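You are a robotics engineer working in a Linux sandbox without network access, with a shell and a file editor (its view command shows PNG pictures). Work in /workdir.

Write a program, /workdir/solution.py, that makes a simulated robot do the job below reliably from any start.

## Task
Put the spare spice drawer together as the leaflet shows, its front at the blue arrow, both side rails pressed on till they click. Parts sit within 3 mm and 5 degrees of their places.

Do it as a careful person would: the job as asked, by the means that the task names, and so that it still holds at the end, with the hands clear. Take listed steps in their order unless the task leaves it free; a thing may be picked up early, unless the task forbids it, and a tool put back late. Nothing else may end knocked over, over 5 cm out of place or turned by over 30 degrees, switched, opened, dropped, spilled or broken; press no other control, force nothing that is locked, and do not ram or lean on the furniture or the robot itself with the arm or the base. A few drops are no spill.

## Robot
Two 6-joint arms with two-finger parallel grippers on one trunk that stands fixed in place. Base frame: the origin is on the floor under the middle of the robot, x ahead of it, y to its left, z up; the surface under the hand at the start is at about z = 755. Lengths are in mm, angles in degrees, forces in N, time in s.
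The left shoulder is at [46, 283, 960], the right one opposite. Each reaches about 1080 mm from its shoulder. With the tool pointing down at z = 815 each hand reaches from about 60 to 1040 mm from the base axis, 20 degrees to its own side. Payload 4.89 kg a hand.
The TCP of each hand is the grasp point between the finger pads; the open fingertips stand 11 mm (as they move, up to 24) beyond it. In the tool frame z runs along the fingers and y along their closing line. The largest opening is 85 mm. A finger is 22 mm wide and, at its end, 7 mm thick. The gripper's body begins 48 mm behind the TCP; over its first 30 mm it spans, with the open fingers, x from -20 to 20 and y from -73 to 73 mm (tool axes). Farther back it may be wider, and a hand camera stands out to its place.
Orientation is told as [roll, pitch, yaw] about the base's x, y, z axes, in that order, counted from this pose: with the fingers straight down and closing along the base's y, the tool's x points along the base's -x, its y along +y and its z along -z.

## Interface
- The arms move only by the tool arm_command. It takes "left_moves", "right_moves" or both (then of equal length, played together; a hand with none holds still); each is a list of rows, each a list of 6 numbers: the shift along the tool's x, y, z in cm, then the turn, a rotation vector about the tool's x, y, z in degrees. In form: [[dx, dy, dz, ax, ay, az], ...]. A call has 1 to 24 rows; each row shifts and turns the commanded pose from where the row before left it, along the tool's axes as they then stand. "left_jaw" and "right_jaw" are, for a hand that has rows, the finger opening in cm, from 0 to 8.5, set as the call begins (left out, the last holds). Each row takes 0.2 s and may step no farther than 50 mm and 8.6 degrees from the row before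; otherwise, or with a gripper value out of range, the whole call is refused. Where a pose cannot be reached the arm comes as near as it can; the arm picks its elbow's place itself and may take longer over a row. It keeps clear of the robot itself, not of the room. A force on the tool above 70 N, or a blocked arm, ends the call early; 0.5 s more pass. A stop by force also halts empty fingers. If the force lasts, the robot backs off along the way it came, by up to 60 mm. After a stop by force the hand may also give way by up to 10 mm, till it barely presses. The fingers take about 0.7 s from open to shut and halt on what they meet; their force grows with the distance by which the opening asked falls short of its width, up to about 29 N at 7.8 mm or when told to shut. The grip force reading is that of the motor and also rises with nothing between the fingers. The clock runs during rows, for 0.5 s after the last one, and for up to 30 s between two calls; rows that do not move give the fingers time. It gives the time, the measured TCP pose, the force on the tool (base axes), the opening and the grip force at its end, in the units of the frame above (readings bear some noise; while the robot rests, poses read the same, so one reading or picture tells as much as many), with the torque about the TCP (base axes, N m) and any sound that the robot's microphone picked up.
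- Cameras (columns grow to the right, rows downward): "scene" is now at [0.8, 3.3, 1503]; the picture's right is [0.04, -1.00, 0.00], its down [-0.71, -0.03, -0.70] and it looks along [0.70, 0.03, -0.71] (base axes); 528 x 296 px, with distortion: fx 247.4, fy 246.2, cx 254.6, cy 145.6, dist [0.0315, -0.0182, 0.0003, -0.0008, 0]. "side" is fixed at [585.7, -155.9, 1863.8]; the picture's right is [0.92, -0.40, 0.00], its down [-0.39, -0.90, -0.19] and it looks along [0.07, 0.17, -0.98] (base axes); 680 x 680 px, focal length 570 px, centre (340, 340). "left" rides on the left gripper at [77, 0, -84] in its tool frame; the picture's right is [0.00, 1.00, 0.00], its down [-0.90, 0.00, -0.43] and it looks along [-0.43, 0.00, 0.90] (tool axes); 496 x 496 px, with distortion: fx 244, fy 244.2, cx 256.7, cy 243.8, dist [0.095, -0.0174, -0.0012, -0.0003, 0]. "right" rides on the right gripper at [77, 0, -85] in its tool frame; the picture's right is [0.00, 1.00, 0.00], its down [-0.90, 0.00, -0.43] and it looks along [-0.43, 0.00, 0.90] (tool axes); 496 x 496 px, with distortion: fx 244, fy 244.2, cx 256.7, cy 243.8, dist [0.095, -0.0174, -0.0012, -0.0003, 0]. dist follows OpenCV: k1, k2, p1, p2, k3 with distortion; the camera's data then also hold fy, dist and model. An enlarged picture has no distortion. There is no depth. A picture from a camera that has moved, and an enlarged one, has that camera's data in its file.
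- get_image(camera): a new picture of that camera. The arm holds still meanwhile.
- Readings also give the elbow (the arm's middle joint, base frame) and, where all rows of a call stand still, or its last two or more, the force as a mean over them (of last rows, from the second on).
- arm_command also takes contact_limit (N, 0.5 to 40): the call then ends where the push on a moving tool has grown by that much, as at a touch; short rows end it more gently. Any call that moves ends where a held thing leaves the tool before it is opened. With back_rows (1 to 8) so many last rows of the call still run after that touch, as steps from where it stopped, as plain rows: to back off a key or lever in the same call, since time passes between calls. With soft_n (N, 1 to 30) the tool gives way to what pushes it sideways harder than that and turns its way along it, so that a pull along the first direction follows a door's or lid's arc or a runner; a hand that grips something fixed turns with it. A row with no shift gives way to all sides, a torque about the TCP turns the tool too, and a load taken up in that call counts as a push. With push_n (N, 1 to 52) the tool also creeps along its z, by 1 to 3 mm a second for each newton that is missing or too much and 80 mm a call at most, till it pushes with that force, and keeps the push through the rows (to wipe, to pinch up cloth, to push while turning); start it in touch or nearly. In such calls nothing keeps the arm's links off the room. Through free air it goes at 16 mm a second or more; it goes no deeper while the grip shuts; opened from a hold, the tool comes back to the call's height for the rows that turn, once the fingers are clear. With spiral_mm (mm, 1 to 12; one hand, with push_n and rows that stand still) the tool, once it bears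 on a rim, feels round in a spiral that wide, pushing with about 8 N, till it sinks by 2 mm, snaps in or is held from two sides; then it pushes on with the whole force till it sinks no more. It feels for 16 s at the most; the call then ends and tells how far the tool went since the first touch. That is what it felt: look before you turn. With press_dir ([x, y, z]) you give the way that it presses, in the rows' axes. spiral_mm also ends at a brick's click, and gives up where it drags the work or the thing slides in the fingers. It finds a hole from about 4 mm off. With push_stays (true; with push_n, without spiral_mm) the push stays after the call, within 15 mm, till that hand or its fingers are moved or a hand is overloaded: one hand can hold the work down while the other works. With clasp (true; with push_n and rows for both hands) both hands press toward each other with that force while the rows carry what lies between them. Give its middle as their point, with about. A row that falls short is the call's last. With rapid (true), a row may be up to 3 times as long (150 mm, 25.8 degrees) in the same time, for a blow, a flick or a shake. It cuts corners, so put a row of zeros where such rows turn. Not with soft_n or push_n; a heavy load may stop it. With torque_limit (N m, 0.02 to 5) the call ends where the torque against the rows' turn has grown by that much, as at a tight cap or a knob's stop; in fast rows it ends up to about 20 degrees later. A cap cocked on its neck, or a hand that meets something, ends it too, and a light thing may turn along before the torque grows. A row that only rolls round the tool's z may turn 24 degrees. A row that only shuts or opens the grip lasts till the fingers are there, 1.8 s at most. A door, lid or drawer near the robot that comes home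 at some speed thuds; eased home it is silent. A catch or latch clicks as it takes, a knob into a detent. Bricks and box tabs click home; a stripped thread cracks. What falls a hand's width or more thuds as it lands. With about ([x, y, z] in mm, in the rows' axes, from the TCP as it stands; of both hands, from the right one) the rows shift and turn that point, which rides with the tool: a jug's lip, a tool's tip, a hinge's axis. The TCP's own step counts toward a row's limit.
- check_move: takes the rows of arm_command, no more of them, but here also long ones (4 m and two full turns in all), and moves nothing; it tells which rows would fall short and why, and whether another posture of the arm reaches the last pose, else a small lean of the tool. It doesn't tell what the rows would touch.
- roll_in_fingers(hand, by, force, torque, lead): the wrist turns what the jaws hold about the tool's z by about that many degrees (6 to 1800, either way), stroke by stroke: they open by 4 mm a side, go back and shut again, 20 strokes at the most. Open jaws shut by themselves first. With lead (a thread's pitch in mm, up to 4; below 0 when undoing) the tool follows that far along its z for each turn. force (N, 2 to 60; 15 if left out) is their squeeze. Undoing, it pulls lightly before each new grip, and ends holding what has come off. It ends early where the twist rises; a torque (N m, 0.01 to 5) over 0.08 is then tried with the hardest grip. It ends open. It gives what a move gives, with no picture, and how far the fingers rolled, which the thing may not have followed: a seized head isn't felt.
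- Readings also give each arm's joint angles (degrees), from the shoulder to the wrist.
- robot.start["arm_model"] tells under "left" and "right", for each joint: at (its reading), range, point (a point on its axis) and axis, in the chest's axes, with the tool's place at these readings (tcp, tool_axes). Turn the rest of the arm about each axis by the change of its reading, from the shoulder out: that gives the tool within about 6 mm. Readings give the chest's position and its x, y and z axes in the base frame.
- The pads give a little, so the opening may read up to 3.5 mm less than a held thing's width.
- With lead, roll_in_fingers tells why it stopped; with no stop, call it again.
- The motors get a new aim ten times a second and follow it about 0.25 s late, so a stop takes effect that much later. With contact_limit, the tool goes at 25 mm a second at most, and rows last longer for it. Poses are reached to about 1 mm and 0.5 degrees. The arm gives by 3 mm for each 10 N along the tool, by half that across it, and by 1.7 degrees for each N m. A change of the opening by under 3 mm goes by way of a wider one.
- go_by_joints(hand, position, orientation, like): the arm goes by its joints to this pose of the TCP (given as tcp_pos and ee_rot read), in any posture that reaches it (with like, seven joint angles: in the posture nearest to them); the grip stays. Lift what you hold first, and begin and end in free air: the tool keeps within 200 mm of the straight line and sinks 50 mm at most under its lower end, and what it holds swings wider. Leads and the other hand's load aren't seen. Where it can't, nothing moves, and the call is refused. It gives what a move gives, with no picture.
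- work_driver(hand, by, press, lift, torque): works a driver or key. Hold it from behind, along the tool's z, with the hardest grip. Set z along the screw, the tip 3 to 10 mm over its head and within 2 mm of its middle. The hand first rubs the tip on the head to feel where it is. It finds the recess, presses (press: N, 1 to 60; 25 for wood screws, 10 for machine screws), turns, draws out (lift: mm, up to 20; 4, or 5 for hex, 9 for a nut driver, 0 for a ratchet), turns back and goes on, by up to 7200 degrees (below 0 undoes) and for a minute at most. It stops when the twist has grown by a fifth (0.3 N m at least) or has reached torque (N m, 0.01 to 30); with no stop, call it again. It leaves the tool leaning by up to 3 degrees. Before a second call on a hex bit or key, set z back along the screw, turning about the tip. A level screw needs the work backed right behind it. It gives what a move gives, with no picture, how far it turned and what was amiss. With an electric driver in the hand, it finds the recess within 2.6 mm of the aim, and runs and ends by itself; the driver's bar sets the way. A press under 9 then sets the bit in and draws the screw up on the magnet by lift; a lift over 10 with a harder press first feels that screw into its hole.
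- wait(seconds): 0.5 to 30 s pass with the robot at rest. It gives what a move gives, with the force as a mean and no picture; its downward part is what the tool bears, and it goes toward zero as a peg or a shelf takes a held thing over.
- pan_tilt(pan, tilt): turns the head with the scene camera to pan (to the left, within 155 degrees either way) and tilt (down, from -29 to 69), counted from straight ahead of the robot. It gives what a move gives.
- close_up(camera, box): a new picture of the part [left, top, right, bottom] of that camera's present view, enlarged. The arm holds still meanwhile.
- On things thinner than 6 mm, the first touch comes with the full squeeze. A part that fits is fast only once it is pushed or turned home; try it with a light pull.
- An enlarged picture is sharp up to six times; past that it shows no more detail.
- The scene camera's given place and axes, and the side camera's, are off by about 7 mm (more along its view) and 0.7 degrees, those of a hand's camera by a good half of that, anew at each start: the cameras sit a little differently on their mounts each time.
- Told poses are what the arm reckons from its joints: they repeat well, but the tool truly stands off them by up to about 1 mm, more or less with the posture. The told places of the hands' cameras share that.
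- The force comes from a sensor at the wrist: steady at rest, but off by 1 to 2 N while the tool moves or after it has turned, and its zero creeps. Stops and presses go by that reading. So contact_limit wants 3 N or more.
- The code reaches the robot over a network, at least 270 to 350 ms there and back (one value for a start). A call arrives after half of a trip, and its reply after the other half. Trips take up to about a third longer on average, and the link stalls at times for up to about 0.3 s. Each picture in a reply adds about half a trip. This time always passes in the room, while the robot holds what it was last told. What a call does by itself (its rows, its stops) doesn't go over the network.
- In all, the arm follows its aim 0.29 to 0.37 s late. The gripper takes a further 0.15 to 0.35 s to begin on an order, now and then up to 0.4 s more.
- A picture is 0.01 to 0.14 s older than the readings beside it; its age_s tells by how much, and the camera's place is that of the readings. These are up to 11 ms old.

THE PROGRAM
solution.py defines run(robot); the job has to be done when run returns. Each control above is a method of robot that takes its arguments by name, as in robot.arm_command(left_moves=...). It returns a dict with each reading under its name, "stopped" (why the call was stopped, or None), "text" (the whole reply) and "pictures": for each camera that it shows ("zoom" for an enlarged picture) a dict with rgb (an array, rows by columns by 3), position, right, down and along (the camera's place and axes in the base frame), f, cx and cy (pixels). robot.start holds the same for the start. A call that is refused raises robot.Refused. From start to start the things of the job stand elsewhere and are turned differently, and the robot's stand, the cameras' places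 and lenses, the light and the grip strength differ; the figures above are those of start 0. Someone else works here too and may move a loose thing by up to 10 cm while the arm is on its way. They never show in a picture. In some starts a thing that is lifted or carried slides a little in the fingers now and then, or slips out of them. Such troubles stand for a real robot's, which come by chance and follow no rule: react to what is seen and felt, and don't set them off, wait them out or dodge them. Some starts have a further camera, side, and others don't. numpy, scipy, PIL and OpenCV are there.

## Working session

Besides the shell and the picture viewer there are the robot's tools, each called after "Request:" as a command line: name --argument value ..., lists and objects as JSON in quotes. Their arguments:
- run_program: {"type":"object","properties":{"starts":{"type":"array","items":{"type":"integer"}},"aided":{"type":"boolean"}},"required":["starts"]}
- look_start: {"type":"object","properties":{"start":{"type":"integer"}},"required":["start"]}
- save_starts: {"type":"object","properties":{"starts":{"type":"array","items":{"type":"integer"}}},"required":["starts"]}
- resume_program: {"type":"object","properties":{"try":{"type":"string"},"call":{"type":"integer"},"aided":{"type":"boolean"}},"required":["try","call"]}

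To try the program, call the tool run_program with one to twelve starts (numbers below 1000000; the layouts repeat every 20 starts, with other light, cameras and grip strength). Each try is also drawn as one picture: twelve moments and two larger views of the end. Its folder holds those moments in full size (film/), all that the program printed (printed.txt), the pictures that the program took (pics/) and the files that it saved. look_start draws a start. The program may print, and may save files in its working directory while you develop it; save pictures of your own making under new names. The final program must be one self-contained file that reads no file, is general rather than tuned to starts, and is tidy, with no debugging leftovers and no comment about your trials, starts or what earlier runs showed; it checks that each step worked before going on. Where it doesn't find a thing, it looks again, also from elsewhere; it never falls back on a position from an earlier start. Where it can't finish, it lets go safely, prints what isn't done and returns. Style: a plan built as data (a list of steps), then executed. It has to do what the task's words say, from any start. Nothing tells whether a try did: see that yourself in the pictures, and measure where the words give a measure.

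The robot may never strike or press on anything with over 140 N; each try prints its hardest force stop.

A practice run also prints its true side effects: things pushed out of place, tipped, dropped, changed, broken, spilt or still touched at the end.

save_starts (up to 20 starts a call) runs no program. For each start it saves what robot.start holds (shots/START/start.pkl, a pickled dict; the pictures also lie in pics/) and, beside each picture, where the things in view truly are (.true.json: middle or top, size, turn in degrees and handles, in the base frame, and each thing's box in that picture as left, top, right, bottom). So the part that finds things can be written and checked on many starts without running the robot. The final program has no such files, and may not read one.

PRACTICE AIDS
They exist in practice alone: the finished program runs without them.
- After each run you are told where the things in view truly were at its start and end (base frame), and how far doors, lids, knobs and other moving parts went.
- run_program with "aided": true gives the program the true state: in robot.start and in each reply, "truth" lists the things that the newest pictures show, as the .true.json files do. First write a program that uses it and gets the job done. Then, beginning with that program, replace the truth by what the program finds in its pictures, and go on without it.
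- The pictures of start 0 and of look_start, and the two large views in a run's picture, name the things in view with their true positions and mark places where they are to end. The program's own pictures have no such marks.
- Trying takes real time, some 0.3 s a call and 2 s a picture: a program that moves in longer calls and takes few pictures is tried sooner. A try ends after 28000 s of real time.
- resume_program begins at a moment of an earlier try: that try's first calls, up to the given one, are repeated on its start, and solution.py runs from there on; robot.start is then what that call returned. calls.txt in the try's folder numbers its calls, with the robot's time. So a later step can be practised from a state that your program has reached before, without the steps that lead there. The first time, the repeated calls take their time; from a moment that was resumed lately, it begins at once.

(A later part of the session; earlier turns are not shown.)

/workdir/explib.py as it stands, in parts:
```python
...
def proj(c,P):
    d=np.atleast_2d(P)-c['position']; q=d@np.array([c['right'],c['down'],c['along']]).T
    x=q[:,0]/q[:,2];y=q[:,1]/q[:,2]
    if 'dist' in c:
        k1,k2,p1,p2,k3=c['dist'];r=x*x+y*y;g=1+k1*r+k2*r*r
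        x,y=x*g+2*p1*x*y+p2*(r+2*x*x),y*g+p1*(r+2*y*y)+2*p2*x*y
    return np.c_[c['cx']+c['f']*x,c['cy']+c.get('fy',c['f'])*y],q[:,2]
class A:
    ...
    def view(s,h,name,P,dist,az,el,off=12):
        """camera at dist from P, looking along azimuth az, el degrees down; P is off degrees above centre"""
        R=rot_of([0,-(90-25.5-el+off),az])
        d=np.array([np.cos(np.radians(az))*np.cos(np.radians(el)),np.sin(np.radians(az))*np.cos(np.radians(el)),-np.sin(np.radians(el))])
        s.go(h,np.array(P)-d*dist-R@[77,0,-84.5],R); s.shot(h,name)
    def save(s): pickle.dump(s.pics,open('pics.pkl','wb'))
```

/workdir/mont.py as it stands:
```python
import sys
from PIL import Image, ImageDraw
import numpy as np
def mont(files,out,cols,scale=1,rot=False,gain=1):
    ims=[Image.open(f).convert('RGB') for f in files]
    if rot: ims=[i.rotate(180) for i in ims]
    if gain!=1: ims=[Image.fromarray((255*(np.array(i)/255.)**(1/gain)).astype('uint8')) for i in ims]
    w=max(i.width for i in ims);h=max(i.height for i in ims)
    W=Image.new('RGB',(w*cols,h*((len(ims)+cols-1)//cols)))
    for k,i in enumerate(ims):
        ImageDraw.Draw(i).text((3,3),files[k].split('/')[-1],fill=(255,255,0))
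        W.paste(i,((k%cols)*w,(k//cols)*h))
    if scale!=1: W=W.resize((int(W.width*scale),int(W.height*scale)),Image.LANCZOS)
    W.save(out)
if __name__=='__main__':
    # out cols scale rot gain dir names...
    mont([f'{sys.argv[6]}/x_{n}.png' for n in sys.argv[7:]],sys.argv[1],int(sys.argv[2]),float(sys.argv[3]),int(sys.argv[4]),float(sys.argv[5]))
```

View /workdir/v/a.png

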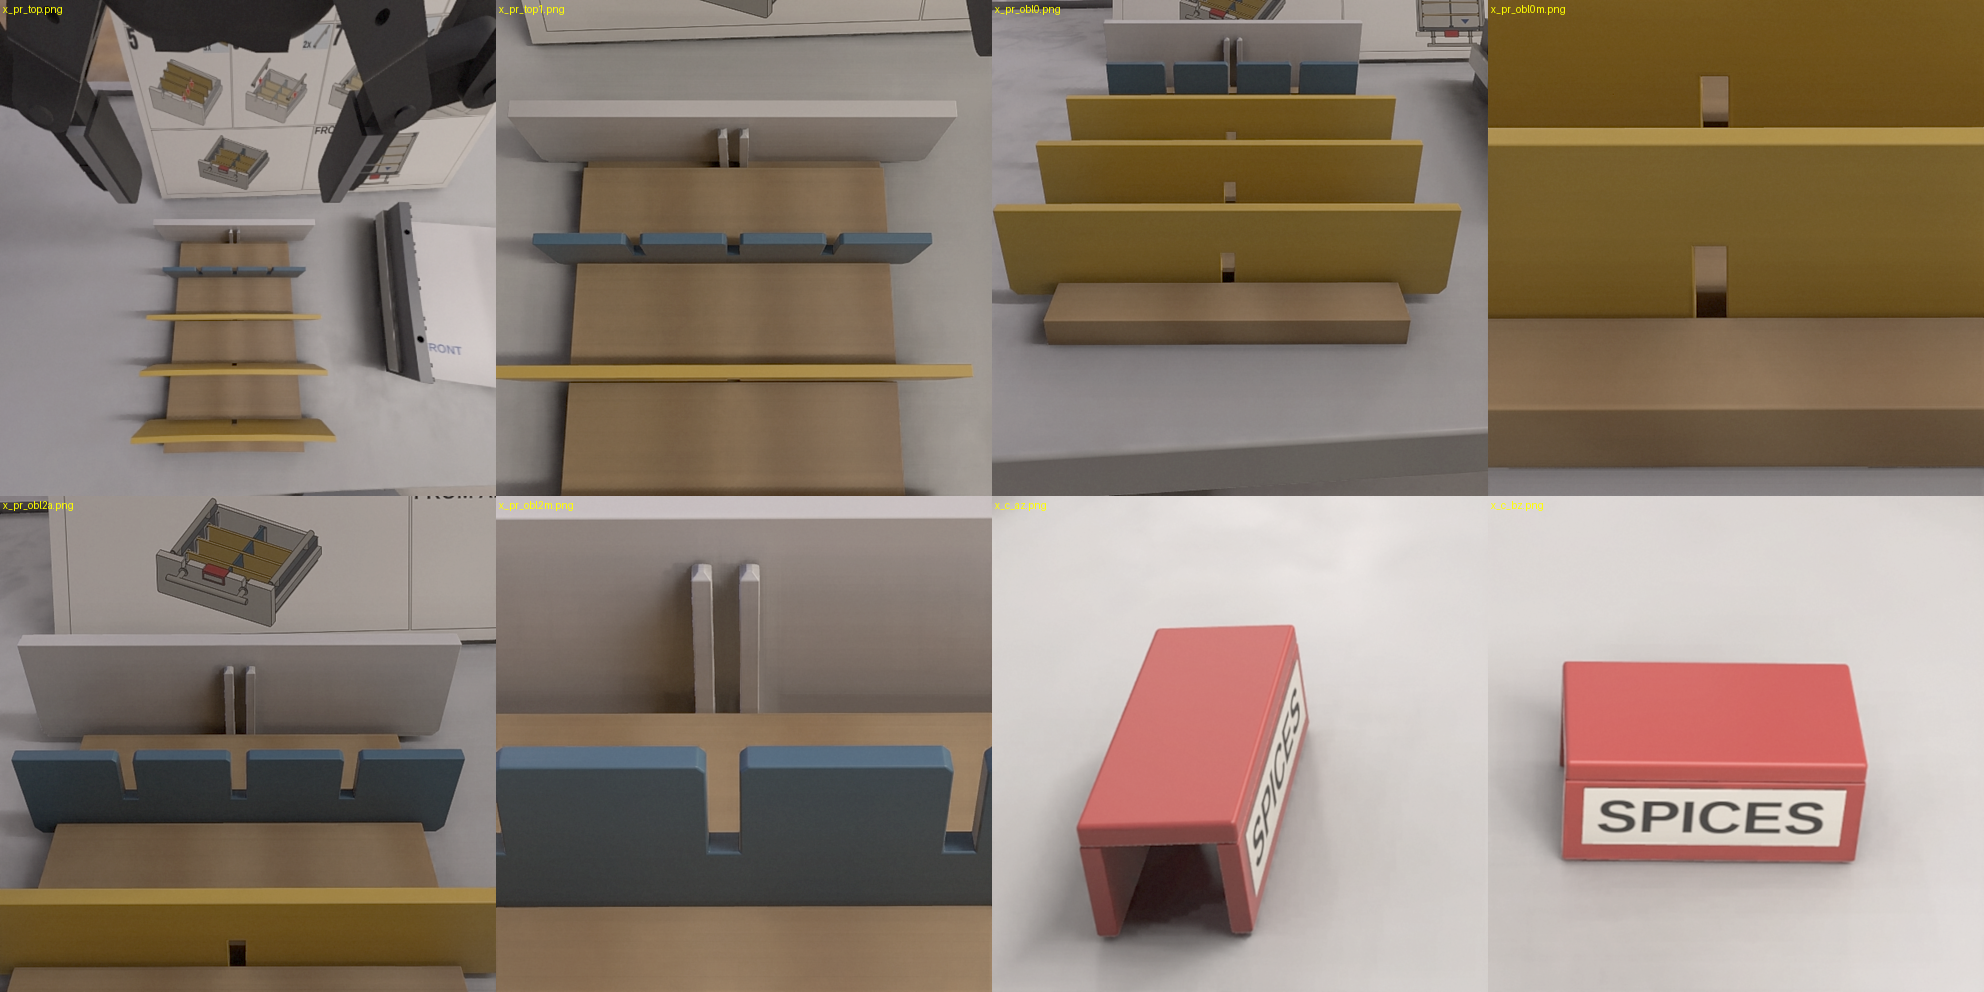

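View /workdir/v/b.png

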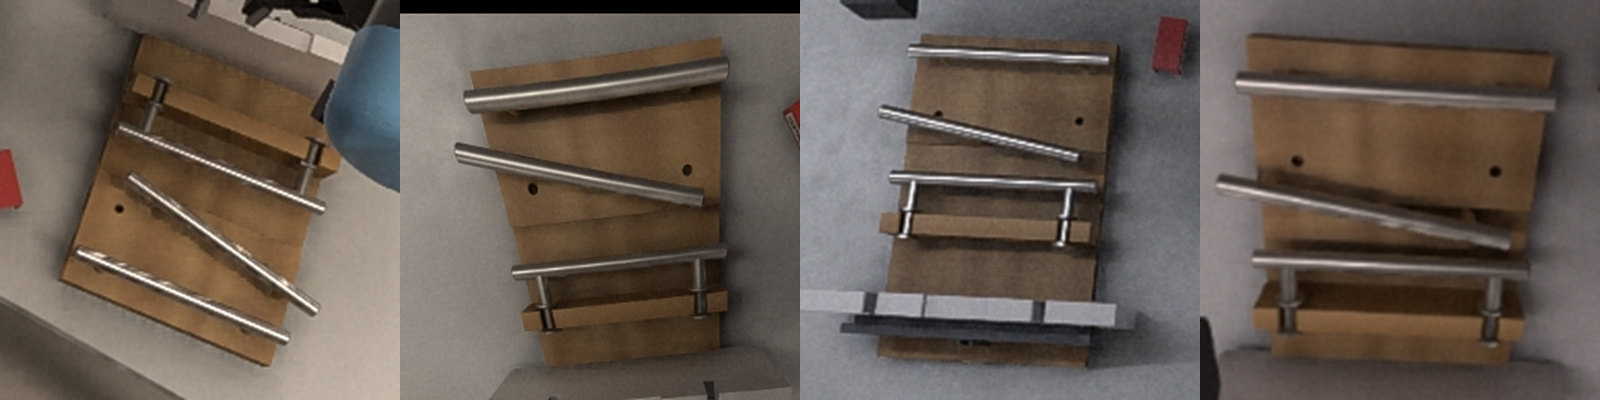

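```bash
cd /workdir; mkdir -p src
cat > src/a_geom.py <<'E'
"""Assembles the spice drawer: back, front, dividers, side rails, handle and label clip.

Every part has a small solid model.  The models are matched to the edges in the pictures of the
head and hand cameras, first to find the parts and then to line each held part up with its seat.
Lengths are in mm, angles in degrees, poses are 4x4 matrices in the robot's base frame.
"""
import itertools
from collections import namedtuple

import cv2
import numpy as np
from scipy.spatial import cKDTree
from scipy.spatial.transform import Rotation

# ---------------------------------------------------------------------------------- poses


def pose(x=0.0, y=0.0, z=0.0, roll=0.0, pitch=0.0, yaw=0.0):
    T = np.eye(4)
    T[:3, :3] = Rotation.from_euler("xyz", [roll, pitch, yaw], degrees=True).as_matrix()
    T[:3, 3] = x, y, z
    return T


def from_twist(twist):
    """Pose(s) from a shift and a rotation vector."""
    twist = np.asarray(twist, float)
    T = np.zeros(twist.shape[:-1] + (4, 4))
    T[..., :3, :3] = Rotation.from_rotvec(twist[..., 3:], degrees=True).as_matrix()
    T[..., :3, 3] = twist[..., :3]
    T[..., 3, 3] = 1
    return T


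def to_twist(T):
    return np.r_[T[:3, 3], Rotation.from_matrix(T[:3, :3]).as_rotvec(degrees=True)]


inv = np.linalg.inv
norm = np.linalg.norm


def apply(T, points):
    return np.asarray(points) @ T[:3, :3].T + T[:3, 3]


def unit(v):
    return v / (norm(v, axis=-1, keepdims=True) + 1e-12)


def yaw_of(T):
    return np.degrees(np.arctan2(T[1, 0], T[0, 0]))


def tilt_of(T):
    return np.degrees(np.arccos(np.clip(T[2, 2], -1, 1)))


def gap(A, B):
    """Distance and angle between two poses."""
    twist = to_twist(inv(A) @ B)
    return norm(twist[:3]), norm(twist[3:])


class Frame:
    """A pose that rides on another one."""

    def __init__(self, local, parent=None):
        self.local, self.parent = local, parent

    @property
    def world(self):
        return self.local if self.parent is None else self.parent.world @ self.local

    def chain(self):
        return [self] + (self.parent.chain() if self.parent else [])

    def put(self, world, parent=None):
        self.local = world if parent is None else inv(parent.world) @ world
        self.parent = parent


# ---------------------------------------------------------------------------------- solid models

Box = namedtuple("Box", "x y z colour")
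Rod = namedtuple("Rod", "start end radius colour")
SAMPLE_STEP = 3.0


def along_line(a, b):
    """Sample points and tangents of a straight edge."""
    a, b = np.array(a, float), np.array(b, float)
    count = max(2, int(round(norm(b - a) / SAMPLE_STEP)))
    t = (np.arange(count)[:, None] + 0.7) / (count + 0.4)
    return a + t * (b - a), np.tile(unit(b - a), (count, 1))


def along_circle(centre, axis, radius, count=16):
    u = unit(np.cross(axis, [0.48, 0.6, 0.64]))
    v = np.cross(axis, u)
    t = np.linspace(0, 2 * np.pi, count, endpoint=False)[:, None]
    return centre + radius * (np.cos(t) * u + np.sin(t) * v), np.cos(t) * v - np.sin(t) * u


class Shape:
    """A union of boxes and rods, with marks (holes, print) as further edges."""

    def __init__(self, boxes=(), rods=(), marks=()):
        self.boxes = list(boxes)
        self.rods = [Rod(np.array(r.start, float), np.array(r.end, float), *r[2:]) for r in rods]
        spans = np.sort(np.array([b[:3] for b in self.boxes], float).reshape(-1, 3, 2))
        self.low, self.high = spans[..., 0], spans[..., 1]
        self.edges = self._box_edges() + list(marks)
        for rod in self.rods:
            axis = unit(rod.end - rod.start)
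            self.edges += [along_circle(end, axis, rod.radius) for end in rod[:2]]

    def _box_edges(self):
        """The boxes' edges, but for stretches that are buried or lie flush in a face."""
        edges = []
        colours = np.array([b.colour for b in self.boxes] + [""])
        for low, high in zip(self.low, self.high):
            for axis, i, j in itertools.product(range(3), (0, 1), (0, 1)):
                u, v, w = np.roll(np.eye(3), -axis, axis=0)
                start = low + (i * v + j * w) * (high - low)
                points, tangents = along_line(start, start + u * (high - low))
                around = points[:, None, None] + 0.1 * np.array([v + w, v - w, w - v, -v - w])[:, None]
                inside = ((around > self.low) & (around < self.high)).all(-1)
                fill = colours[np.where(inside.any(-1), inside.argmax(-1), -1)]
                keep = np.array([(f == "").sum() % 2 == 1 or len(set(f)) > 2 for f in fill])
                if keep.any():
                    edges.append((points[keep], tangents[keep]))
        return edges

    def outline(self, eye):
        """Points, tangents and edge numbers of all that can show as an edge from eye."""
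        edges = list(self.edges)
        for start, end, radius, _ in self.rods:
            axis = unit(end - start)
            out = eye - start - axis * (axis @ (eye - start))
            cos = min(radius / norm(out), 1.0)
            for side in (-1, 1):
                off = radius * (cos * unit(out) + side * np.sqrt(1 - cos ** 2) * unit(np.cross(axis, out)))
                edges.append(along_line(start + off, end + off))
        numbers = np.repeat(np.arange(len(edges)), [len(e[0]) for e in edges])
        return np.vstack([e[0] for e in edges]), np.vstack([e[1] for e in edges]), numbers

    def hides(self, eye, points, grow=-0.1):
        """Which of the points the shape hides from eye."""
        rays = points - eye + 1e-9
        hidden = np.zeros(len(points), bool)
        for low, high in zip(self.low, self.high):
            a, b = (low - grow - eye) / rays, (high + grow - eye) / rays
            hidden |= np.minimum(a, b).max(1).clip(min=0) < np.maximum(a, b).min(1).clip(max=1)
        for start, end, radius, _ in self.rods:
            axis, off = unit(end - start), eye - start
            rise = rays @ axis + 1e-9
            a, b = (-grow - off @ axis) / rise, (norm(end - start) + grow - off @ axis) / rise
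            flat, off = rays - np.outer(rise, axis), off - axis * (off @ axis)
            square = (flat ** 2).sum(1) + 1e-9
            middle = -(flat @ off) / square
            half = np.sqrt((middle ** 2 - (off @ off - (radius + grow) ** 2) / square).clip(min=0))
            hidden |= (np.maximum(np.minimum(a, b), middle - half).clip(min=0)
                       < np.minimum(np.maximum(a, b), middle + half).clip(max=1))
        return hidden


class Body(Frame):
    def __init__(self, name, shape, local=None, parent=None):
        super().__init__(local, parent)
        self.name, self.shape = name, shape

    def hides(self, eye, points, grow=-0.1):
        back = inv(self.world)
        return self.shape.hides(apply(back, eye), apply(back, points), grow)


E
cat > src/c_vision.py <<'E'
# ---------------------------------------------------------------------------------- pictures


def told_pose(picture):
    """The camera's pose as the robot reckons it."""
    T = np.eye(4)
    axes = np.array([picture["right"], picture["down"], picture["along"]], float).T
    T[:3, :3] = Rotation.from_matrix(axes).as_matrix()
    T[:3, 3] = picture["position"]
    return T


class View:
    """A picture, taken by a camera that sits by its mount on a stand (a hand or the head)."""

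    def __init__(self, picture, stand, mount):
        self.stand, self.mount = stand, mount
        self.f = float(picture["f"])
        self.centre = np.array([picture["cx"], picture["cy"]], float) - PIXEL_SHIFT
        rgb = np.asarray(picture["rgb"], np.float32)
        if "dist" in picture:
            K = np.array([[self.f, 0, self.centre[0]], [0, picture["fy"], self.centre[1]], [0, 0, 1]])
            square = K.copy()
            square[1, 1] = self.f
            maps = cv2.initUndistortRectifyMap(K, np.array(picture["dist"], float), None, square,
                                               rgb.shape[1::-1], cv2.CV_32FC1)
            rgb = cv2.remap(rgb, *maps, cv2.INTER_CUBIC, borderMode=cv2.BORDER_REPLICATE).clip(0, 255)
        self.rgb = rgb
        self.size = np.array(rgb.shape[1::-1])
        tone = cv2.GaussianBlur(np.sqrt(rgb + 10), (0, 0), 0.6)
        self.slopes = [cv2.Scharr(tone, cv2.CV_32F, *d) / 32 for d in ((1, 0), (0, 1))]
        self.grain = max(float(np.median(norm(self.slopes[0], axis=2))), 0.02)

    @property
    def world(self):
        return self.stand.world @ self.mount.local

    @property
    def eye(self):
        return self.world[:3, 3]

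    def project(self, points):
        """Pixels and depths of points."""
        local = apply(inv(self.world), points)
        depth = local[..., 2].clip(min=1e-3)
        return self.centre + self.f * local[..., :2] / depth[..., None], depth

    def shows(self, pixels, margin=4):
        return ((pixels > margin) & (pixels < self.size - 1 - margin)).all(-1)

    def on_level(self, pixels, z):
        """Where the rays through pixels meet the height z."""
        flat = (np.atleast_2d(pixels) - self.centre) / self.f
        rays = np.c_[flat, np.ones(len(flat))] @ self.world[:3, :3].T
        return self.eye + rays * ((z - self.eye[2]) / rays[:, 2:])

    def edges_near(self, pixels, normals, reach):
        """Offsets along the normals, and strengths, of the clearest edges within reach."""
        steps = np.arange(-reach - 1, reach + 2)
        tangents = normals[:, ::-1] * [1, -1]
        slope = 0
        for aside in (-1.5, 0, 1.5):
            at = (pixels + aside * tangents)[:, None] + steps[:, None] * normals[:, None]
            for axis in (0, 1):
                sampled = cv2.remap(self.slopes[axis], at.astype(np.float32), None, cv2.INTER_CUBIC)
                slope = slope + sampled * normals[:, axis, None, None] / 3
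        strength = norm(slope, axis=2)
        before, peak, after = strength[:, :-2], strength[:, 1:-1], strength[:, 2:]
        offsets = steps[1:-1] + 0.5 * (after - before) / (2 * peak - before - after).clip(min=1e-6)
        peak = np.where((peak > before) & (peak >= after), peak, 0) / self.grain
        best = np.argsort(-peak, axis=1)[:, :4]
        return np.take_along_axis(offsets, best, 1), np.take_along_axis(peak, best, 1)


PIXEL_SHIFT = 0.5
EDGE_FLOOR = 3.0


class Trace:
    """The visible outline of one body in one view, with the picture's edges next to it."""

    def __init__(self, view, body, scene, reach):
        self.view, self.body = view, body
        T, eye = body.world, view.eye
        local, tangents, numbers = body.shape.outline(apply(inv(T), eye))
        points = apply(T, local)
        pixels, depth = view.project(points)
        heading = view.project(apply(T, local + tangents))[0] - pixels
        keep = view.shows(pixels) & (norm(heading, axis=1) * depth / view.f > 0.2)
        for other in scene:
            keep[keep] = ~other.hides(eye, points[keep], -0.1 if other is body else 0.3)
        self.count = int(keep.sum())
        if not self.count:
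            return
        self.local, self.pixels, numbers = local[keep], pixels[keep], numbers[keep]
        self.normals = unit(heading[keep])[:, ::-1] * [1, -1]
        self.scale = depth[keep] / view.f
        span = int(np.clip(reach / np.median(self.scale), 3, 60))
        self.offsets, strength = view.edges_near(self.pixels, self.normals, span)
        self.clear = (strength / EDGE_FLOOR - 1).clip(min=0)
        self.weight = np.bincount(numbers)[numbers] ** -0.5 * np.where(self._crowded(numbers), 0.05, 1)
        self.numbers = numbers
        self.index = np.flatnonzero(keep)

    def _crowded(self, numbers):
        """Samples whose edge blurs into a neighbouring one."""
        radius = max(3.0, 0.7 * SAMPLE_STEP / np.median(self.scale))
        i, j = cKDTree(self.pixels).query_pairs(radius, output_type="ndarray").T
        apart = abs(((self.pixels[i] - self.pixels[j]) * self.normals[i]).sum(1))
        parallel = abs((self.normals[i] * self.normals[j]).sum(1)) > 0.95
        close = (numbers[i] != numbers[j]) & parallel & (apart > 0.4) & (apart < 2.8)
        crowded = np.zeros(self.count, bool)
        crowded[i[close]] = crowded[j[close]] = True
        return crowded

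    def misfit(self, slack):
        """Per sample: the way to its likeliest edge in mm, and the trust in that edge."""
        moved = self.view.project(apply(self.body.world, self.local))[0] - self.pixels
        way = (self.offsets - (moved * self.normals).sum(1)[:, None]) * self.scale[:, None]
        near = np.exp(-0.5 * (way / np.hypot(slack, 0.5 * self.scale)[:, None]) ** 2)
        best = (near * np.sqrt(self.clear)).argmax(1)
        rows = np.arange(self.count)
        trust = near[rows, best] * self.clear[rows, best].clip(max=1)
        return np.where(trust > 0, way[rows, best], 0), trust

    def leverage(self, free):
        """How the samples move across their edges (mm) with the twists of the free frames."""
        camera = self.view.world
        points = apply(self.body.world, self.local)
        flat = (self.pixels - self.view.centre) / self.view.f
        across = np.c_[self.normals, -(self.normals * flat).sum(1)] @ camera[:3, :3].T
        movers = [(f, f.world, 1) for f in self.body.chain()]
        movers += [(f, f.world, -1) for f in self.view.stand.chain()] + [(self.view.mount, camera, -1)]
        J = np.zeros((self.count, len(free), 6))
        for frame, T, sign in movers:
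            if frame in free:
                turning = np.radians(np.cross(points - T[:3, 3], across))
                J[:, free.index(frame)] += sign * np.c_[across @ T[:3, :3], turning @ T[:3, :3]]
        return J.reshape(self.count, -1)


def fit(views, bodies, scene, priors, slacks=(3.0, 1.5, 0.7, 0.35)):
    """Adjusts the frames in priors {frame: six spreads} till the bodies' edges match the views."""
    free = list(priors)
    first = [frame.local for frame in free]
    stiffness = 1 / np.concatenate([np.asarray(priors[f], float) for f in free]) ** 2
    for slack in slacks:
        traces = [Trace(v, b, scene, 3 * slack) for v in views for b in bodies]
        traces = [t for t in traces if t.count]
        for _ in range(6):
            H = np.diag(stiffness)
            g = -stiffness * np.concatenate([to_twist(inv(a) @ f.local) for a, f in zip(first, free)])
            for trace in traces:
                way, trust = trace.misfit(slack)
                J = trace.leverage(free)
                weighted = J.T * (trust * trace.weight / (0.3 ** 2 + (0.5 * trace.scale) ** 2))
                H += weighted @ J
                g += weighted @ way
            for frame, twist in zip(free, np.linalg.solve(H, g).reshape(-1, 6)):
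                frame.local = frame.local @ from_twist(twist)
    return traces, H


E
cat > devlib.py <<'E'
import pickle,sys
from PIL import Image, ImageDraw
for _f in ('a_geom','c_vision'): exec(open(f'/workdir/src/{_f}.py').read())
np.set_printoptions(precision=2,suppress=True,linewidth=170)
def overlay(view,bodies,scene,name='',k=1,slack=0.35,gain=1.4):
    im=(255*(view.rgb/255)**(1/gain)).astype(np.uint8)
    im=cv2.resize(im,None,fx=k,fy=k,interpolation=cv2.INTER_CUBIC)
    for b in bodies:
        t=Trace(view,b,scene,2)
        if not t.count: continue
        way,trust=t.misfit(slack)
        for p,tr in zip(t.pixels,trust):
            cv2.circle(im,tuple(int(x) for x in np.round(((p+.5)*k-.5)*16)),12,(0,255,0) if tr>.5 else (255,0,0),-1,cv2.LINE_AA,4)
    cv2.putText(im,name,(3,12),cv2.FONT_HERSHEY_PLAIN,1,(255,255,0))
    return im
def sheet(ims,out,cols=4):
    h=max(i.shape[0] for i in ims);w=max(i.shape[1] for i in ims)
    W=np.zeros((h*((len(ims)+cols-1)//cols),w*min(cols,len(ims)),3),np.uint8)
    for k,i in enumerate(ims): W[(k//cols)*h:(k//cols)*h+i.shape[0],(k%cols)*w:(k%cols)*w+i.shape[1]]=i
    Image.fromarray(W).save(out)
def rpy(T): return np.r_[T[:3,3],Rotation.from_matrix(T[:3,:3]).as_euler('xyz',degrees=True)]
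def edge_report(traces,body,minw=6,sym=True):
    """least squares shift of every distinct box coordinate"""
    sh=body.shape; keys=[]
    for a in range(3):
        for v in sorted(set(np.round(np.r_[sh.low[:,a],sh.high[:,a]],2))): keys.append((a,v))
    rows=[];y=[];w=[]
    for t in traces:
        if t.body is not body: continue
        way,trust=t.misfit(0.8); J=t.leverage([body])[:,:3]
        A=np.stack([J[:,a]*(abs(t.local[:,a]-v)<0.01) for a,v in keys],1)
        rows.append(A);y.append(way);w.append(trust*(t.weight*np.bincount(t.numbers)[t.numbers]**.5)/(1+(t.scale/.3)**2))
    A=np.vstack(rows);y=np.concatenate(y);w=np.concatenate(w)
    H=A.T*w@A; d=np.linalg.solve(H+np.eye(len(keys))*.05,A.T*w@y)
    for a in range(3): print(body.name,'xyz'[a],' '.join('%g>%.2f(%d)'%(v,v+d[i],H[i,i]) for i,(aa,v) in enumerate(keys) if aa==a and H[i,i]>0.5))
E
cat > m1.py <<'E'
from devlib import *
import devlib
P=pickle.load(open('runs/004_start0/pics.pkl','rb'))
S=(-1,1)
def base_shape():
    b=[Box((-100,100),(-98,98),(0,6),'white')]
    for s in S:
        b+=[Box((-100,100),(98*s,110*s),(0,58),'dark'),Box((-96,100),(110*s,117*s),(20,38),'metal')]
        for x,h in((-90,4.5),(-43,3),(0,3),(43,3),(90,4.5)):
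            for t in S: b.append(Box((x+t*h,x+t*(h+4)),(93*s,98*s),(6,52),'dark'))
    m=[along_circle(np.array([x,y,58.]),np.array([0,0,1.]),3.5) for x in(-60,60) for y in(-104,104)]
    return Shape(b,marks=m)
for shift in (0,0.5):
    devlib.PIXEL_SHIFT=shift
    mount=Frame(np.eye(4))
    names=[n for n in P if n.startswith('b_')]
    stands={}
    V={}
    for n in names:
        key=tuple(np.round(P[n]['position']/5))
        st=[s for s in stands.values() if norm(s.local[:3,3]-P[n]['position'])<3]
        st=st[0] if st else stands.setdefault(n,Frame(told_pose(P[n])))
        V[n]=View(P[n],Frame(inv(st.local)@told_pose(P[n]),st),mount)
    base=Body('base',base_shape(),pose(709,33,755,yaw=-9))
    pri={base:[5,5,2,.1,.1,2],mount:[4,4,4,.5,.5,.5]}
    for s in stands.values(): pri[s]=[.5,.5,.5,.05,.05,.05]
    s0={n:s.local for n,s in stands.items()}
    tr,H=fit(list(V.values()),[base],[base],pri,slacks=(5,4,3,2,1.5,1,.7,.35))
    print(shift,rpy(base.local),to_twist(mount.local))
    for n,s in stands.items(): print(n,to_twist(inv(s0[n])@s.local))
    for n,t in zip(V,tr):
        way,trust=t.misfit(.35); 
        A=t.normals*t.scale[:,None]; d=np.linalg.solve(A.T*trust@A,A.T*trust@way)
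        print(n,t.count,'%.2f rms %.2f grain %.3f'%(trust.mean(),np.sqrt((trust*way**2).sum()/trust.sum()),t.view.grain),d,end=' | ')
    print()
edge_report(tr,base)
sheet([overlay(V[n],[base],[base],n) for n in 'b_topz b_top0 b_frontl b_leftz'.split()],'v/a.png')
E
time python3 m1.py
```

```text
0 [709.1   33.34 757.3    0.16  -0.02  -9.  ] [-2.47  3.13  4.1  -0.09 -0.39  0.5 ]
b_top [ 0.03  0.2   0.01 -0.07  0.   -0.01]
b_front [-0.14 -0.11 -0.1   0.05 -0.01 -0.02]
b_left [ 0.07 -0.04  0.15  0.02 -0.    0.04]
b_top 1734 0.59 rms 0.48 grain 0.037 [-0.12 -0.1 ] | b_topz 1722 0.75 rms 0.25 grain 0.031 [-0.08 -0.07] | b_top0 407 0.81 rms 0.20 grain 0.025 [-0.27  0.25] | b_top1 350 0.77 rms 0.22 grain 0.024 [-0.45  0.1 ] | b_top2 407 0.82 rms 0.21 grain 0.026 [0.29 0.3 ] | b_top3 354 0.83 rms 0.20 grain 0.024 [0.19 0.18] | b_front 1696 0.44 rms 0.70 grain 0.035 [-0.05 -0.26] | b_frontz 1696 0.57 rms 0.35 grain 0.025 [-0.06 -0.17] | b_frontl 466 0.73 rms 0.18 grain 0.026 [ 0.24 -0.14] | b_frontr 453 0.72 rms 0.18 grain 0.026 [-0.04  0.09] | b_left 892 0.61 rms 0.41 grain 0.037 [-0.17 -0.1 ] | b_leftz 838 0.67 rms 0.21 grain 0.032 [-0.11 -0.13] | b_left0 337 0.69 rms 0.19 grain 0.025 [ 0.38 -0.27] | b_left1 374 0.72 rms 0.17 grain 0.025 [ 0.29 -0.3 ] | b_left2 330 0.72 rms 0.16 grain 0.024 [ 0.1  -0.08] | 
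0.5 [709.02  33.25 757.37   0.15  -0.01  -9.06] [-2.48  3.37  4.16  0.   -0.44  0.54]
b_top [ 0.01  0.18  0.07 -0.07 -0.   -0.01]
b_front [-0.09 -0.08 -0.12  0.04 -0.   -0.01]
b_left [ 0.04 -0.05  0.12  0.02  0.    0.02]
b_top 1734 0.60 rms 0.47 grain 0.037 [-0.01  0.07] | b_topz 1722 0.75 rms 0.25 grain 0.031 [0.   0.01] | b_top0 407 0.78 rms 0.21 grain 0.025 [-0.43 -0.06] | b_top1 350 0.75 rms 0.22 grain 0.024 [-0.6  -0.17] | b_top2 407 0.83 rms 0.20 grain 0.026 [0.2  0.15] | b_top3 359 0.85 rms 0.19 grain 0.024 [ 0.09 -0.11] | b_front 1696 0.46 rms 0.66 grain 0.035 [ 0.04 -0.12] | b_frontz 1696 0.57 rms 0.34 grain 0.025 [ 0.   -0.11] | b_frontl 464 0.73 rms 0.17 grain 0.026 [ 0.15 -0.25] | b_frontr 452 0.73 rms 0.18 grain 0.026 [-0.18 -0.22] | b_left 891 0.65 rms 0.38 grain 0.037 [0.03 0.  ] | b_leftz 837 0.68 rms 0.21 grain 0.032 [-0.03 -0.01] | b_left0 337 0.70 rms 0.17 grain 0.025 [ 0.07 -0.48] | b_left1 373 0.73 rms 0.17 grain 0.025 [-0.01 -0.55] | b_left2 330 0.71 rms 0.17 grain 0.024 [-0.19 -0.28] | 
base x -100>-100.09(118) -98.5>-98.39(44) -96>-95.69(3) -94.5>-94.49(73) -85.5>-85.63(43) -81.5>-81.66(75) -50>-49.94(50) -46>-45.96(73) -40>-40.08(58) -36>-36.09(89) -7>-6.94(54) -3>-2.86(26) 3>2.88(54) 7>6.99(38) 36>36.11(81) 40>40.12(55) 46>45.95(87) 50>49.94(49) 81.5>81.68(66) 85.5>85.61(32) 94.5>94.51(62) 98.5>98.34(30) 100>99.94(57)
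base y -117>-116.38(3) -110>-109.79(79) -98>-98.04(219) -93>-93.13(231) 93>93.09(300) 98>97.87(282) 110>109.51(61) 117>116.37(3)
base z 0>-0.66(15) 6>6.02(119) 20>19.73(1) 38>37.78(1) 52>51.95(72) 58>57.24(79)
real	0m21.700s
user	0m19.906s
sys	0m4.551s
```

View /workdir/v/a.png

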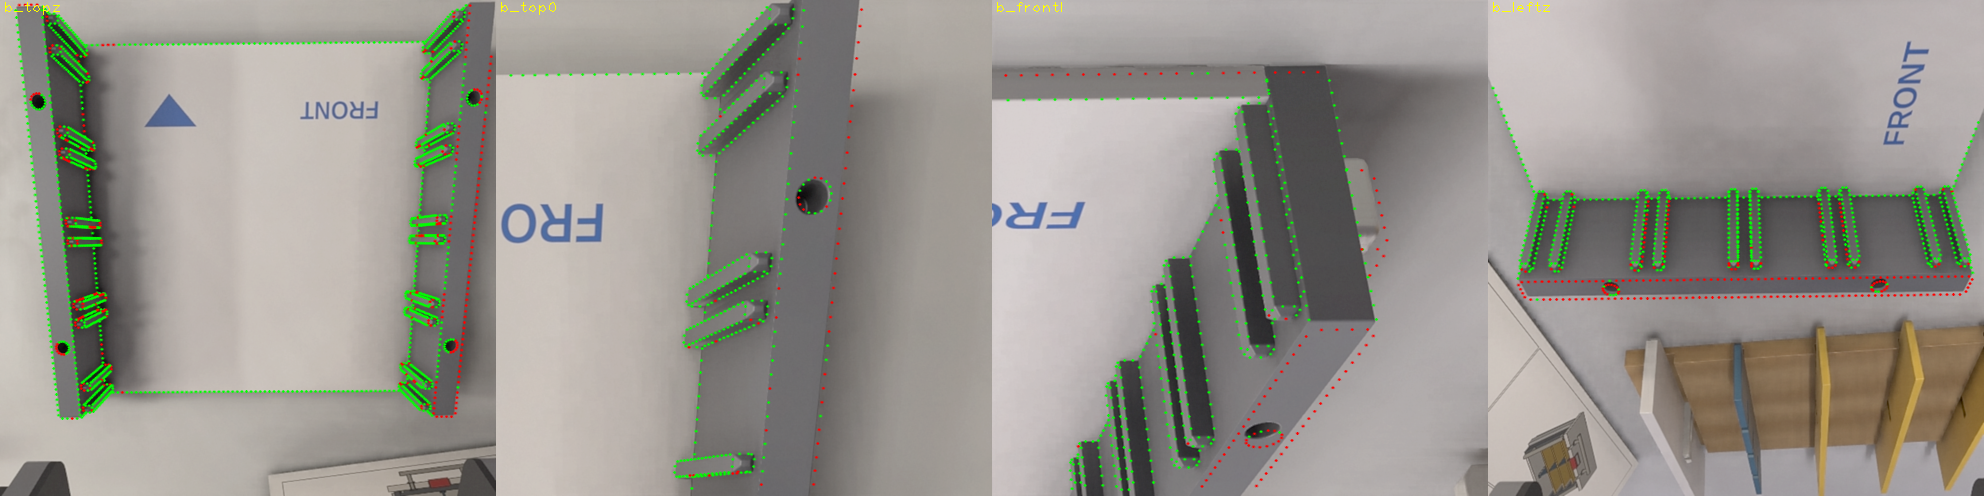

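```bash
cd /workdir; cat > src/b_models.py <<'E'
# The drawer's parts share its axes: x runs from the front to the back, z is up.
SIDES = (-1, 1)
UP = np.array([0.0, 0.0, 1.0])


def even(half):
    return -half, half


def base_shape():
    boxes = [Box(even(100), even(98), (0, 8), "white")]
    for s in SIDES:
        boxes += [Box(even(100), (98 * s, 110 * s), (0, 58), "dark"),
                  Box((-96, 100), (110 * s, 117 * s), (22, 40), "metal")]
        for x, half in ((-90, 4.5), (-43, 3), (0, 3), (43, 3), (90, 4.5)):
            boxes += [Box((x + t * half, x + t * (half + 4)), (93 * s, 98 * s), (8, 54), "dark") for t in SIDES]
    holes = [along_circle(np.array([60 * t, 104 * s, 58]), UP, 3.5) for s in SIDES for t in SIDES]
    return Shape(boxes, marks=holes)


def back_shape():
    ribs = [Box((-9, -4), (3 * s, 7 * s), (0, 46), "white") for s in SIDES]
    return Shape([Box(even(4), even(97.5), (0, 58), "white")] + ribs)


def front_shape():
    face = (-27, -11)
    boxes = [Box(even(4), even(97.5), (0, 50), "dark"), Box((-11, -4), even(88), (0, 50), "black"),
             Box(face, even(25), (-5, 83), "white")]
    for s in SIDES:
        boxes += [Box((4, 9), (3 * s, 7 * s), (0, 46), "dark"), Box(face, (25 * s, 60 * s), (-5, 86), "white"),
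                  Box(face, (60 * s, 68 * s), (-5, 64), "white"), Box(face, (68 * s, 122 * s), (-5, 86), "white")]
    return Shape(boxes)


def lengthwise_shape():
    stops = [-85.5, -46, -40, -3, 3, 40, 46, 85.5]
    return Shape([Box(even(2.5), stops[i:i + 2], (0, 22.5 if i % 2 else 46), "blue") for i in range(7)])


def cross_shape():
    return Shape([Box(even(2.5), even(3), (23.5, 46), "yellow")]
                 + [Box(even(2.5), (3 * s, 97.5 * s), (0, 46), "yellow") for s in SIDES])


def rail_shape():
    rods = [Rod((0, -85, 0), (0, 85, 0), 6, "metal")]
    for s in SIDES:
        rods += [Rod((0, 60 * s, 0), (0, 60 * s, -20), 5, "metal"), Rod((0, 60 * s, -19), (0, 60 * s, -29), 3, "metal")]
    return Shape(rods=rods)


def handle_shape():
    rods = [Rod((0, -85, 0), (0, 85, 0), 6, "metal")]
    for s in SIDES:
        for start, end, radius in ((0, 29, 5), (28.5, 30.5, 9), (30, 48, 3.5), (47.5, 49.5, 9)):
            rods.append(Rod((start, 64 * s, 0), (end, 64 * s, 0), radius, "metal"))
    return Shape(rods=rods)


def clip_shape():
    return Shape([Box(even(11.5), even(23), (19, 22), "red")]
                 + [Box((8.5 * s, 11.5 * s), even(23), (0, 19), "red") for s in SIDES])


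def panel_rack_shape():
    return Shape([Box(even(135), even(75), (0, 14), "wood")])


def fittings_rack_shape():
    return Shape([Box((-135, -35), even(85), (0, 17), "wood"), Box((-35, 135), even(85), (0, 14), "wood"),
                  Box((23, 39), even(85), (14, 47), "wood")])


E
sed -i "s/('a_geom','c_vision')/('a_geom','b_models','c_vision')/" devlib.py
cat >> devlib.py <<'E'
def load_views(P,names,mount):
    stands={};V={}
    for n in names:
        st=[s for s in stands.values() if norm(s.local[:3,3]-P[n]['position'])<3]
        st=st[0] if st else stands.setdefault(n,Frame(told_pose(P[n])))
        V[n]=View(P[n],Frame(inv(st.local)@told_pose(P[n]),st),mount)
    return V,stands
E
cat > m1.py <<'E'
from devlib import *
P=pickle.load(open('runs/004_start0/pics.pkl','rb'))
mount=Frame(np.eye(4))
V,stands=load_views(P,[n for n in P if n.startswith('b_')],mount)
base=Body('base',base_shape(),pose(709,33,755,yaw=-9))
pri={base:[5,5,2,.1,.1,2],mount:[4,4,4,.5,.5,.5]}
for s in stands.values(): pri[s]=[.5,.5,.5,.05,.05,.05]
s0={n:s.local for n,s in stands.items()}
tr,H=fit(list(V.values()),[base],[base],pri,slacks=(5,4,3,2,1.5,1,.7,.35))
print(rpy(base.local),to_twist(mount.local))
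for n,s in stands.items(): print(n,to_twist(inv(s0[n])@s.local))
for n,t in zip(V,tr):
    way,trust=t.misfit(.35); 
    A=t.normals*t.scale[:,None]; d=np.linalg.solve(A.T*trust@A,A.T*trust@way)
    print(n,'%.2f rms %.2f'%(trust.mean(),np.sqrt((trust*way**2).sum()/trust.sum())),d,end=' | ')
print()
edge_report(tr,base)
v=V['b_topz'];print('tri',apply(inv(base.world),v.on_level(np.array([[169.3,93.5],[144.5,126],[196,126],[300,102],[379,119]]),base.world[2,3]+8)))
V,stands=load_views(P,[n for n in P if n.startswith('f_')],mount)
rack=Body('rack',fittings_rack_shape(),pose(685,-332,755,yaw=-9))
B=[rack,Body('r1',rail_shape(),pose(-115,0,37),rack),Body('r2',rail_shape(),pose(-65,0,37),rack),Body('h',handle_shape(),pose(-8,0,37,pitch=-4),rack),Body('front',front_shape(),pose(114.5,0,11),rack)]
pri={b:[3,3,3,1,1,1] for b in B}
tr,H=fit(list(V.values()),B,B,pri,slacks=(4,3,2))
for s in stands.values(): pri[s]=[.5,.5,.5,.05,.05,.05]
tr,H=fit(list(V.values()),B,B,pri,slacks=(2,1.5,1,.7,.35))
for b in B: print(b.name,rpy(b.local))
edge_report(tr,rack);edge_report(tr,B[-1])
sheet([overlay(V[n],B,B,n) for n in 'f_topz f_top1e f_top2m f_top2e f_oble f_obl2e f_side1 f_side2'.split()],'v/a.png')
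E
export OPENBLAS_NUM_THREADS=1; time python3 m1.py
```

```text
[709.22  33.29 756.08   0.12  -0.01  -8.99] [-2.65  3.59  3.93 -0.05 -0.39  0.49]
b_top [ 0.08  0.02  0.13 -0.04  0.01 -0.01]
b_front [-0.1  -0.04 -0.06  0.02 -0.01 -0.01]
b_left [-0.01  0.07 -0.01  0.02 -0.    0.03]
b_top 0.65 rms 0.42 [-0.03  0.08] | b_topz 0.83 rms 0.20 [-0.01  0.02] | b_top0 0.88 rms 0.17 [-0.18 -0.05] | b_top1 0.88 rms 0.17 [-0.25 -0.18] | b_top2 0.88 rms 0.16 [-0.3  -0.15] | b_top3 0.90 rms 0.15 [-0.21  0.04] | b_front 0.60 rms 0.52 [ 0.02 -0.02] | b_frontz 0.75 rms 0.29 [-0.01 -0.12] | b_frontl 0.87 rms 0.16 [ 0.18 -0.36] | b_frontr 0.87 rms 0.16 [-0.23 -0.15] | b_left 0.74 rms 0.34 [0.03 0.04] | b_leftz 0.82 rms 0.20 [-0.02  0.04] | b_left0 0.88 rms 0.16 [ 0.12 -0.29] | b_left1 0.88 rms 0.16 [-0.   -0.14] | b_left2 0.88 rms 0.15 [-0.25 -0.17] | 
base x -100>-100.00(137) -98.5>-98.38(44) -96>-94.48(3) -94.5>-94.51(74) -85.5>-85.63(43) -81.5>-81.69(76) -50>-49.93(50) -46>-45.98(74) -40>-40.10(58) -36>-36.09(90) -7>-6.93(54) -3>-2.87(26) 3>2.87(54) 7>6.98(39) 36>36.11(82) 40>40.11(55) 46>45.96(87) 50>49.95(49) 81.5>81.71(66) 85.5>85.63(33) 94.5>94.53(62) 98.5>98.34(30) 100>99.90(59)
base y -117>-117.21(24) -110>-109.88(63) -98>-98.07(225) -93>-93.10(233) 93>93.13(300) 98>97.97(326) 110>109.77(129) 117>117.05(3)
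base z 0>0.11(30) 8>7.90(121) 22>20.72(1) 40>39.20(4) 54>53.83(72) 58>58.11(210)
tri [[-75.06 -47.76   8.12]
 [-58.4  -62.71   8.14]
 [-58.19 -33.26   8.08]
 [-70.19  25.95   7.97]
 [-61.09  71.11   7.87]]
rack [ 684.49 -331.52  755.1    -0.03    0.2    -8.8 ]
r1 [-114.55   -0.05   37.17   -0.06   -1.09    0.04]
r2 [-64.32   0.01  37.36  -0.09  -1.12   0.04]
h [-7.06  0.09 37.42  0.02 -4.84  0.06]
front [115.31   0.08  11.91   0.16  -0.24   0.06]
rack x -135>-134.70(62) -35>-35.61(14) 23>23.02(252) 39>38.87(142) 135>136.05(21)
rack y -85>-85.06(153) 85>85.06(138)
rack z 0>0.35(59) 14>13.59(74) 17>16.84(76) 47>47.18(59)
front x -27>-26.93(290) -11>-11.02(227) -4>-3.97(119) 4>3.81(84) 9>8.92(3)
front y -122>-122.06(27) -97.5>-97.31(3) -88>-88.17(0) -68>-68.48(23) -60>-59.75(15) -25>-24.91(3) -7>-7.05(2) -3>-3.07(2) 3>2.88(2) 7>6.78(1) 25>25.01(2) 60>59.47(18) 68>68.25(42) 88>88.19(1) 97.5>97.70(2) 122>122.18(29)
front z -5>-4.99(11) 0>-0.63(0) 50>50.35(2) 64>63.81(6) 83>82.18(13) 86>85.98(103)
real	0m29.799s
user	0m24.647s
sys	0m4.530s
```

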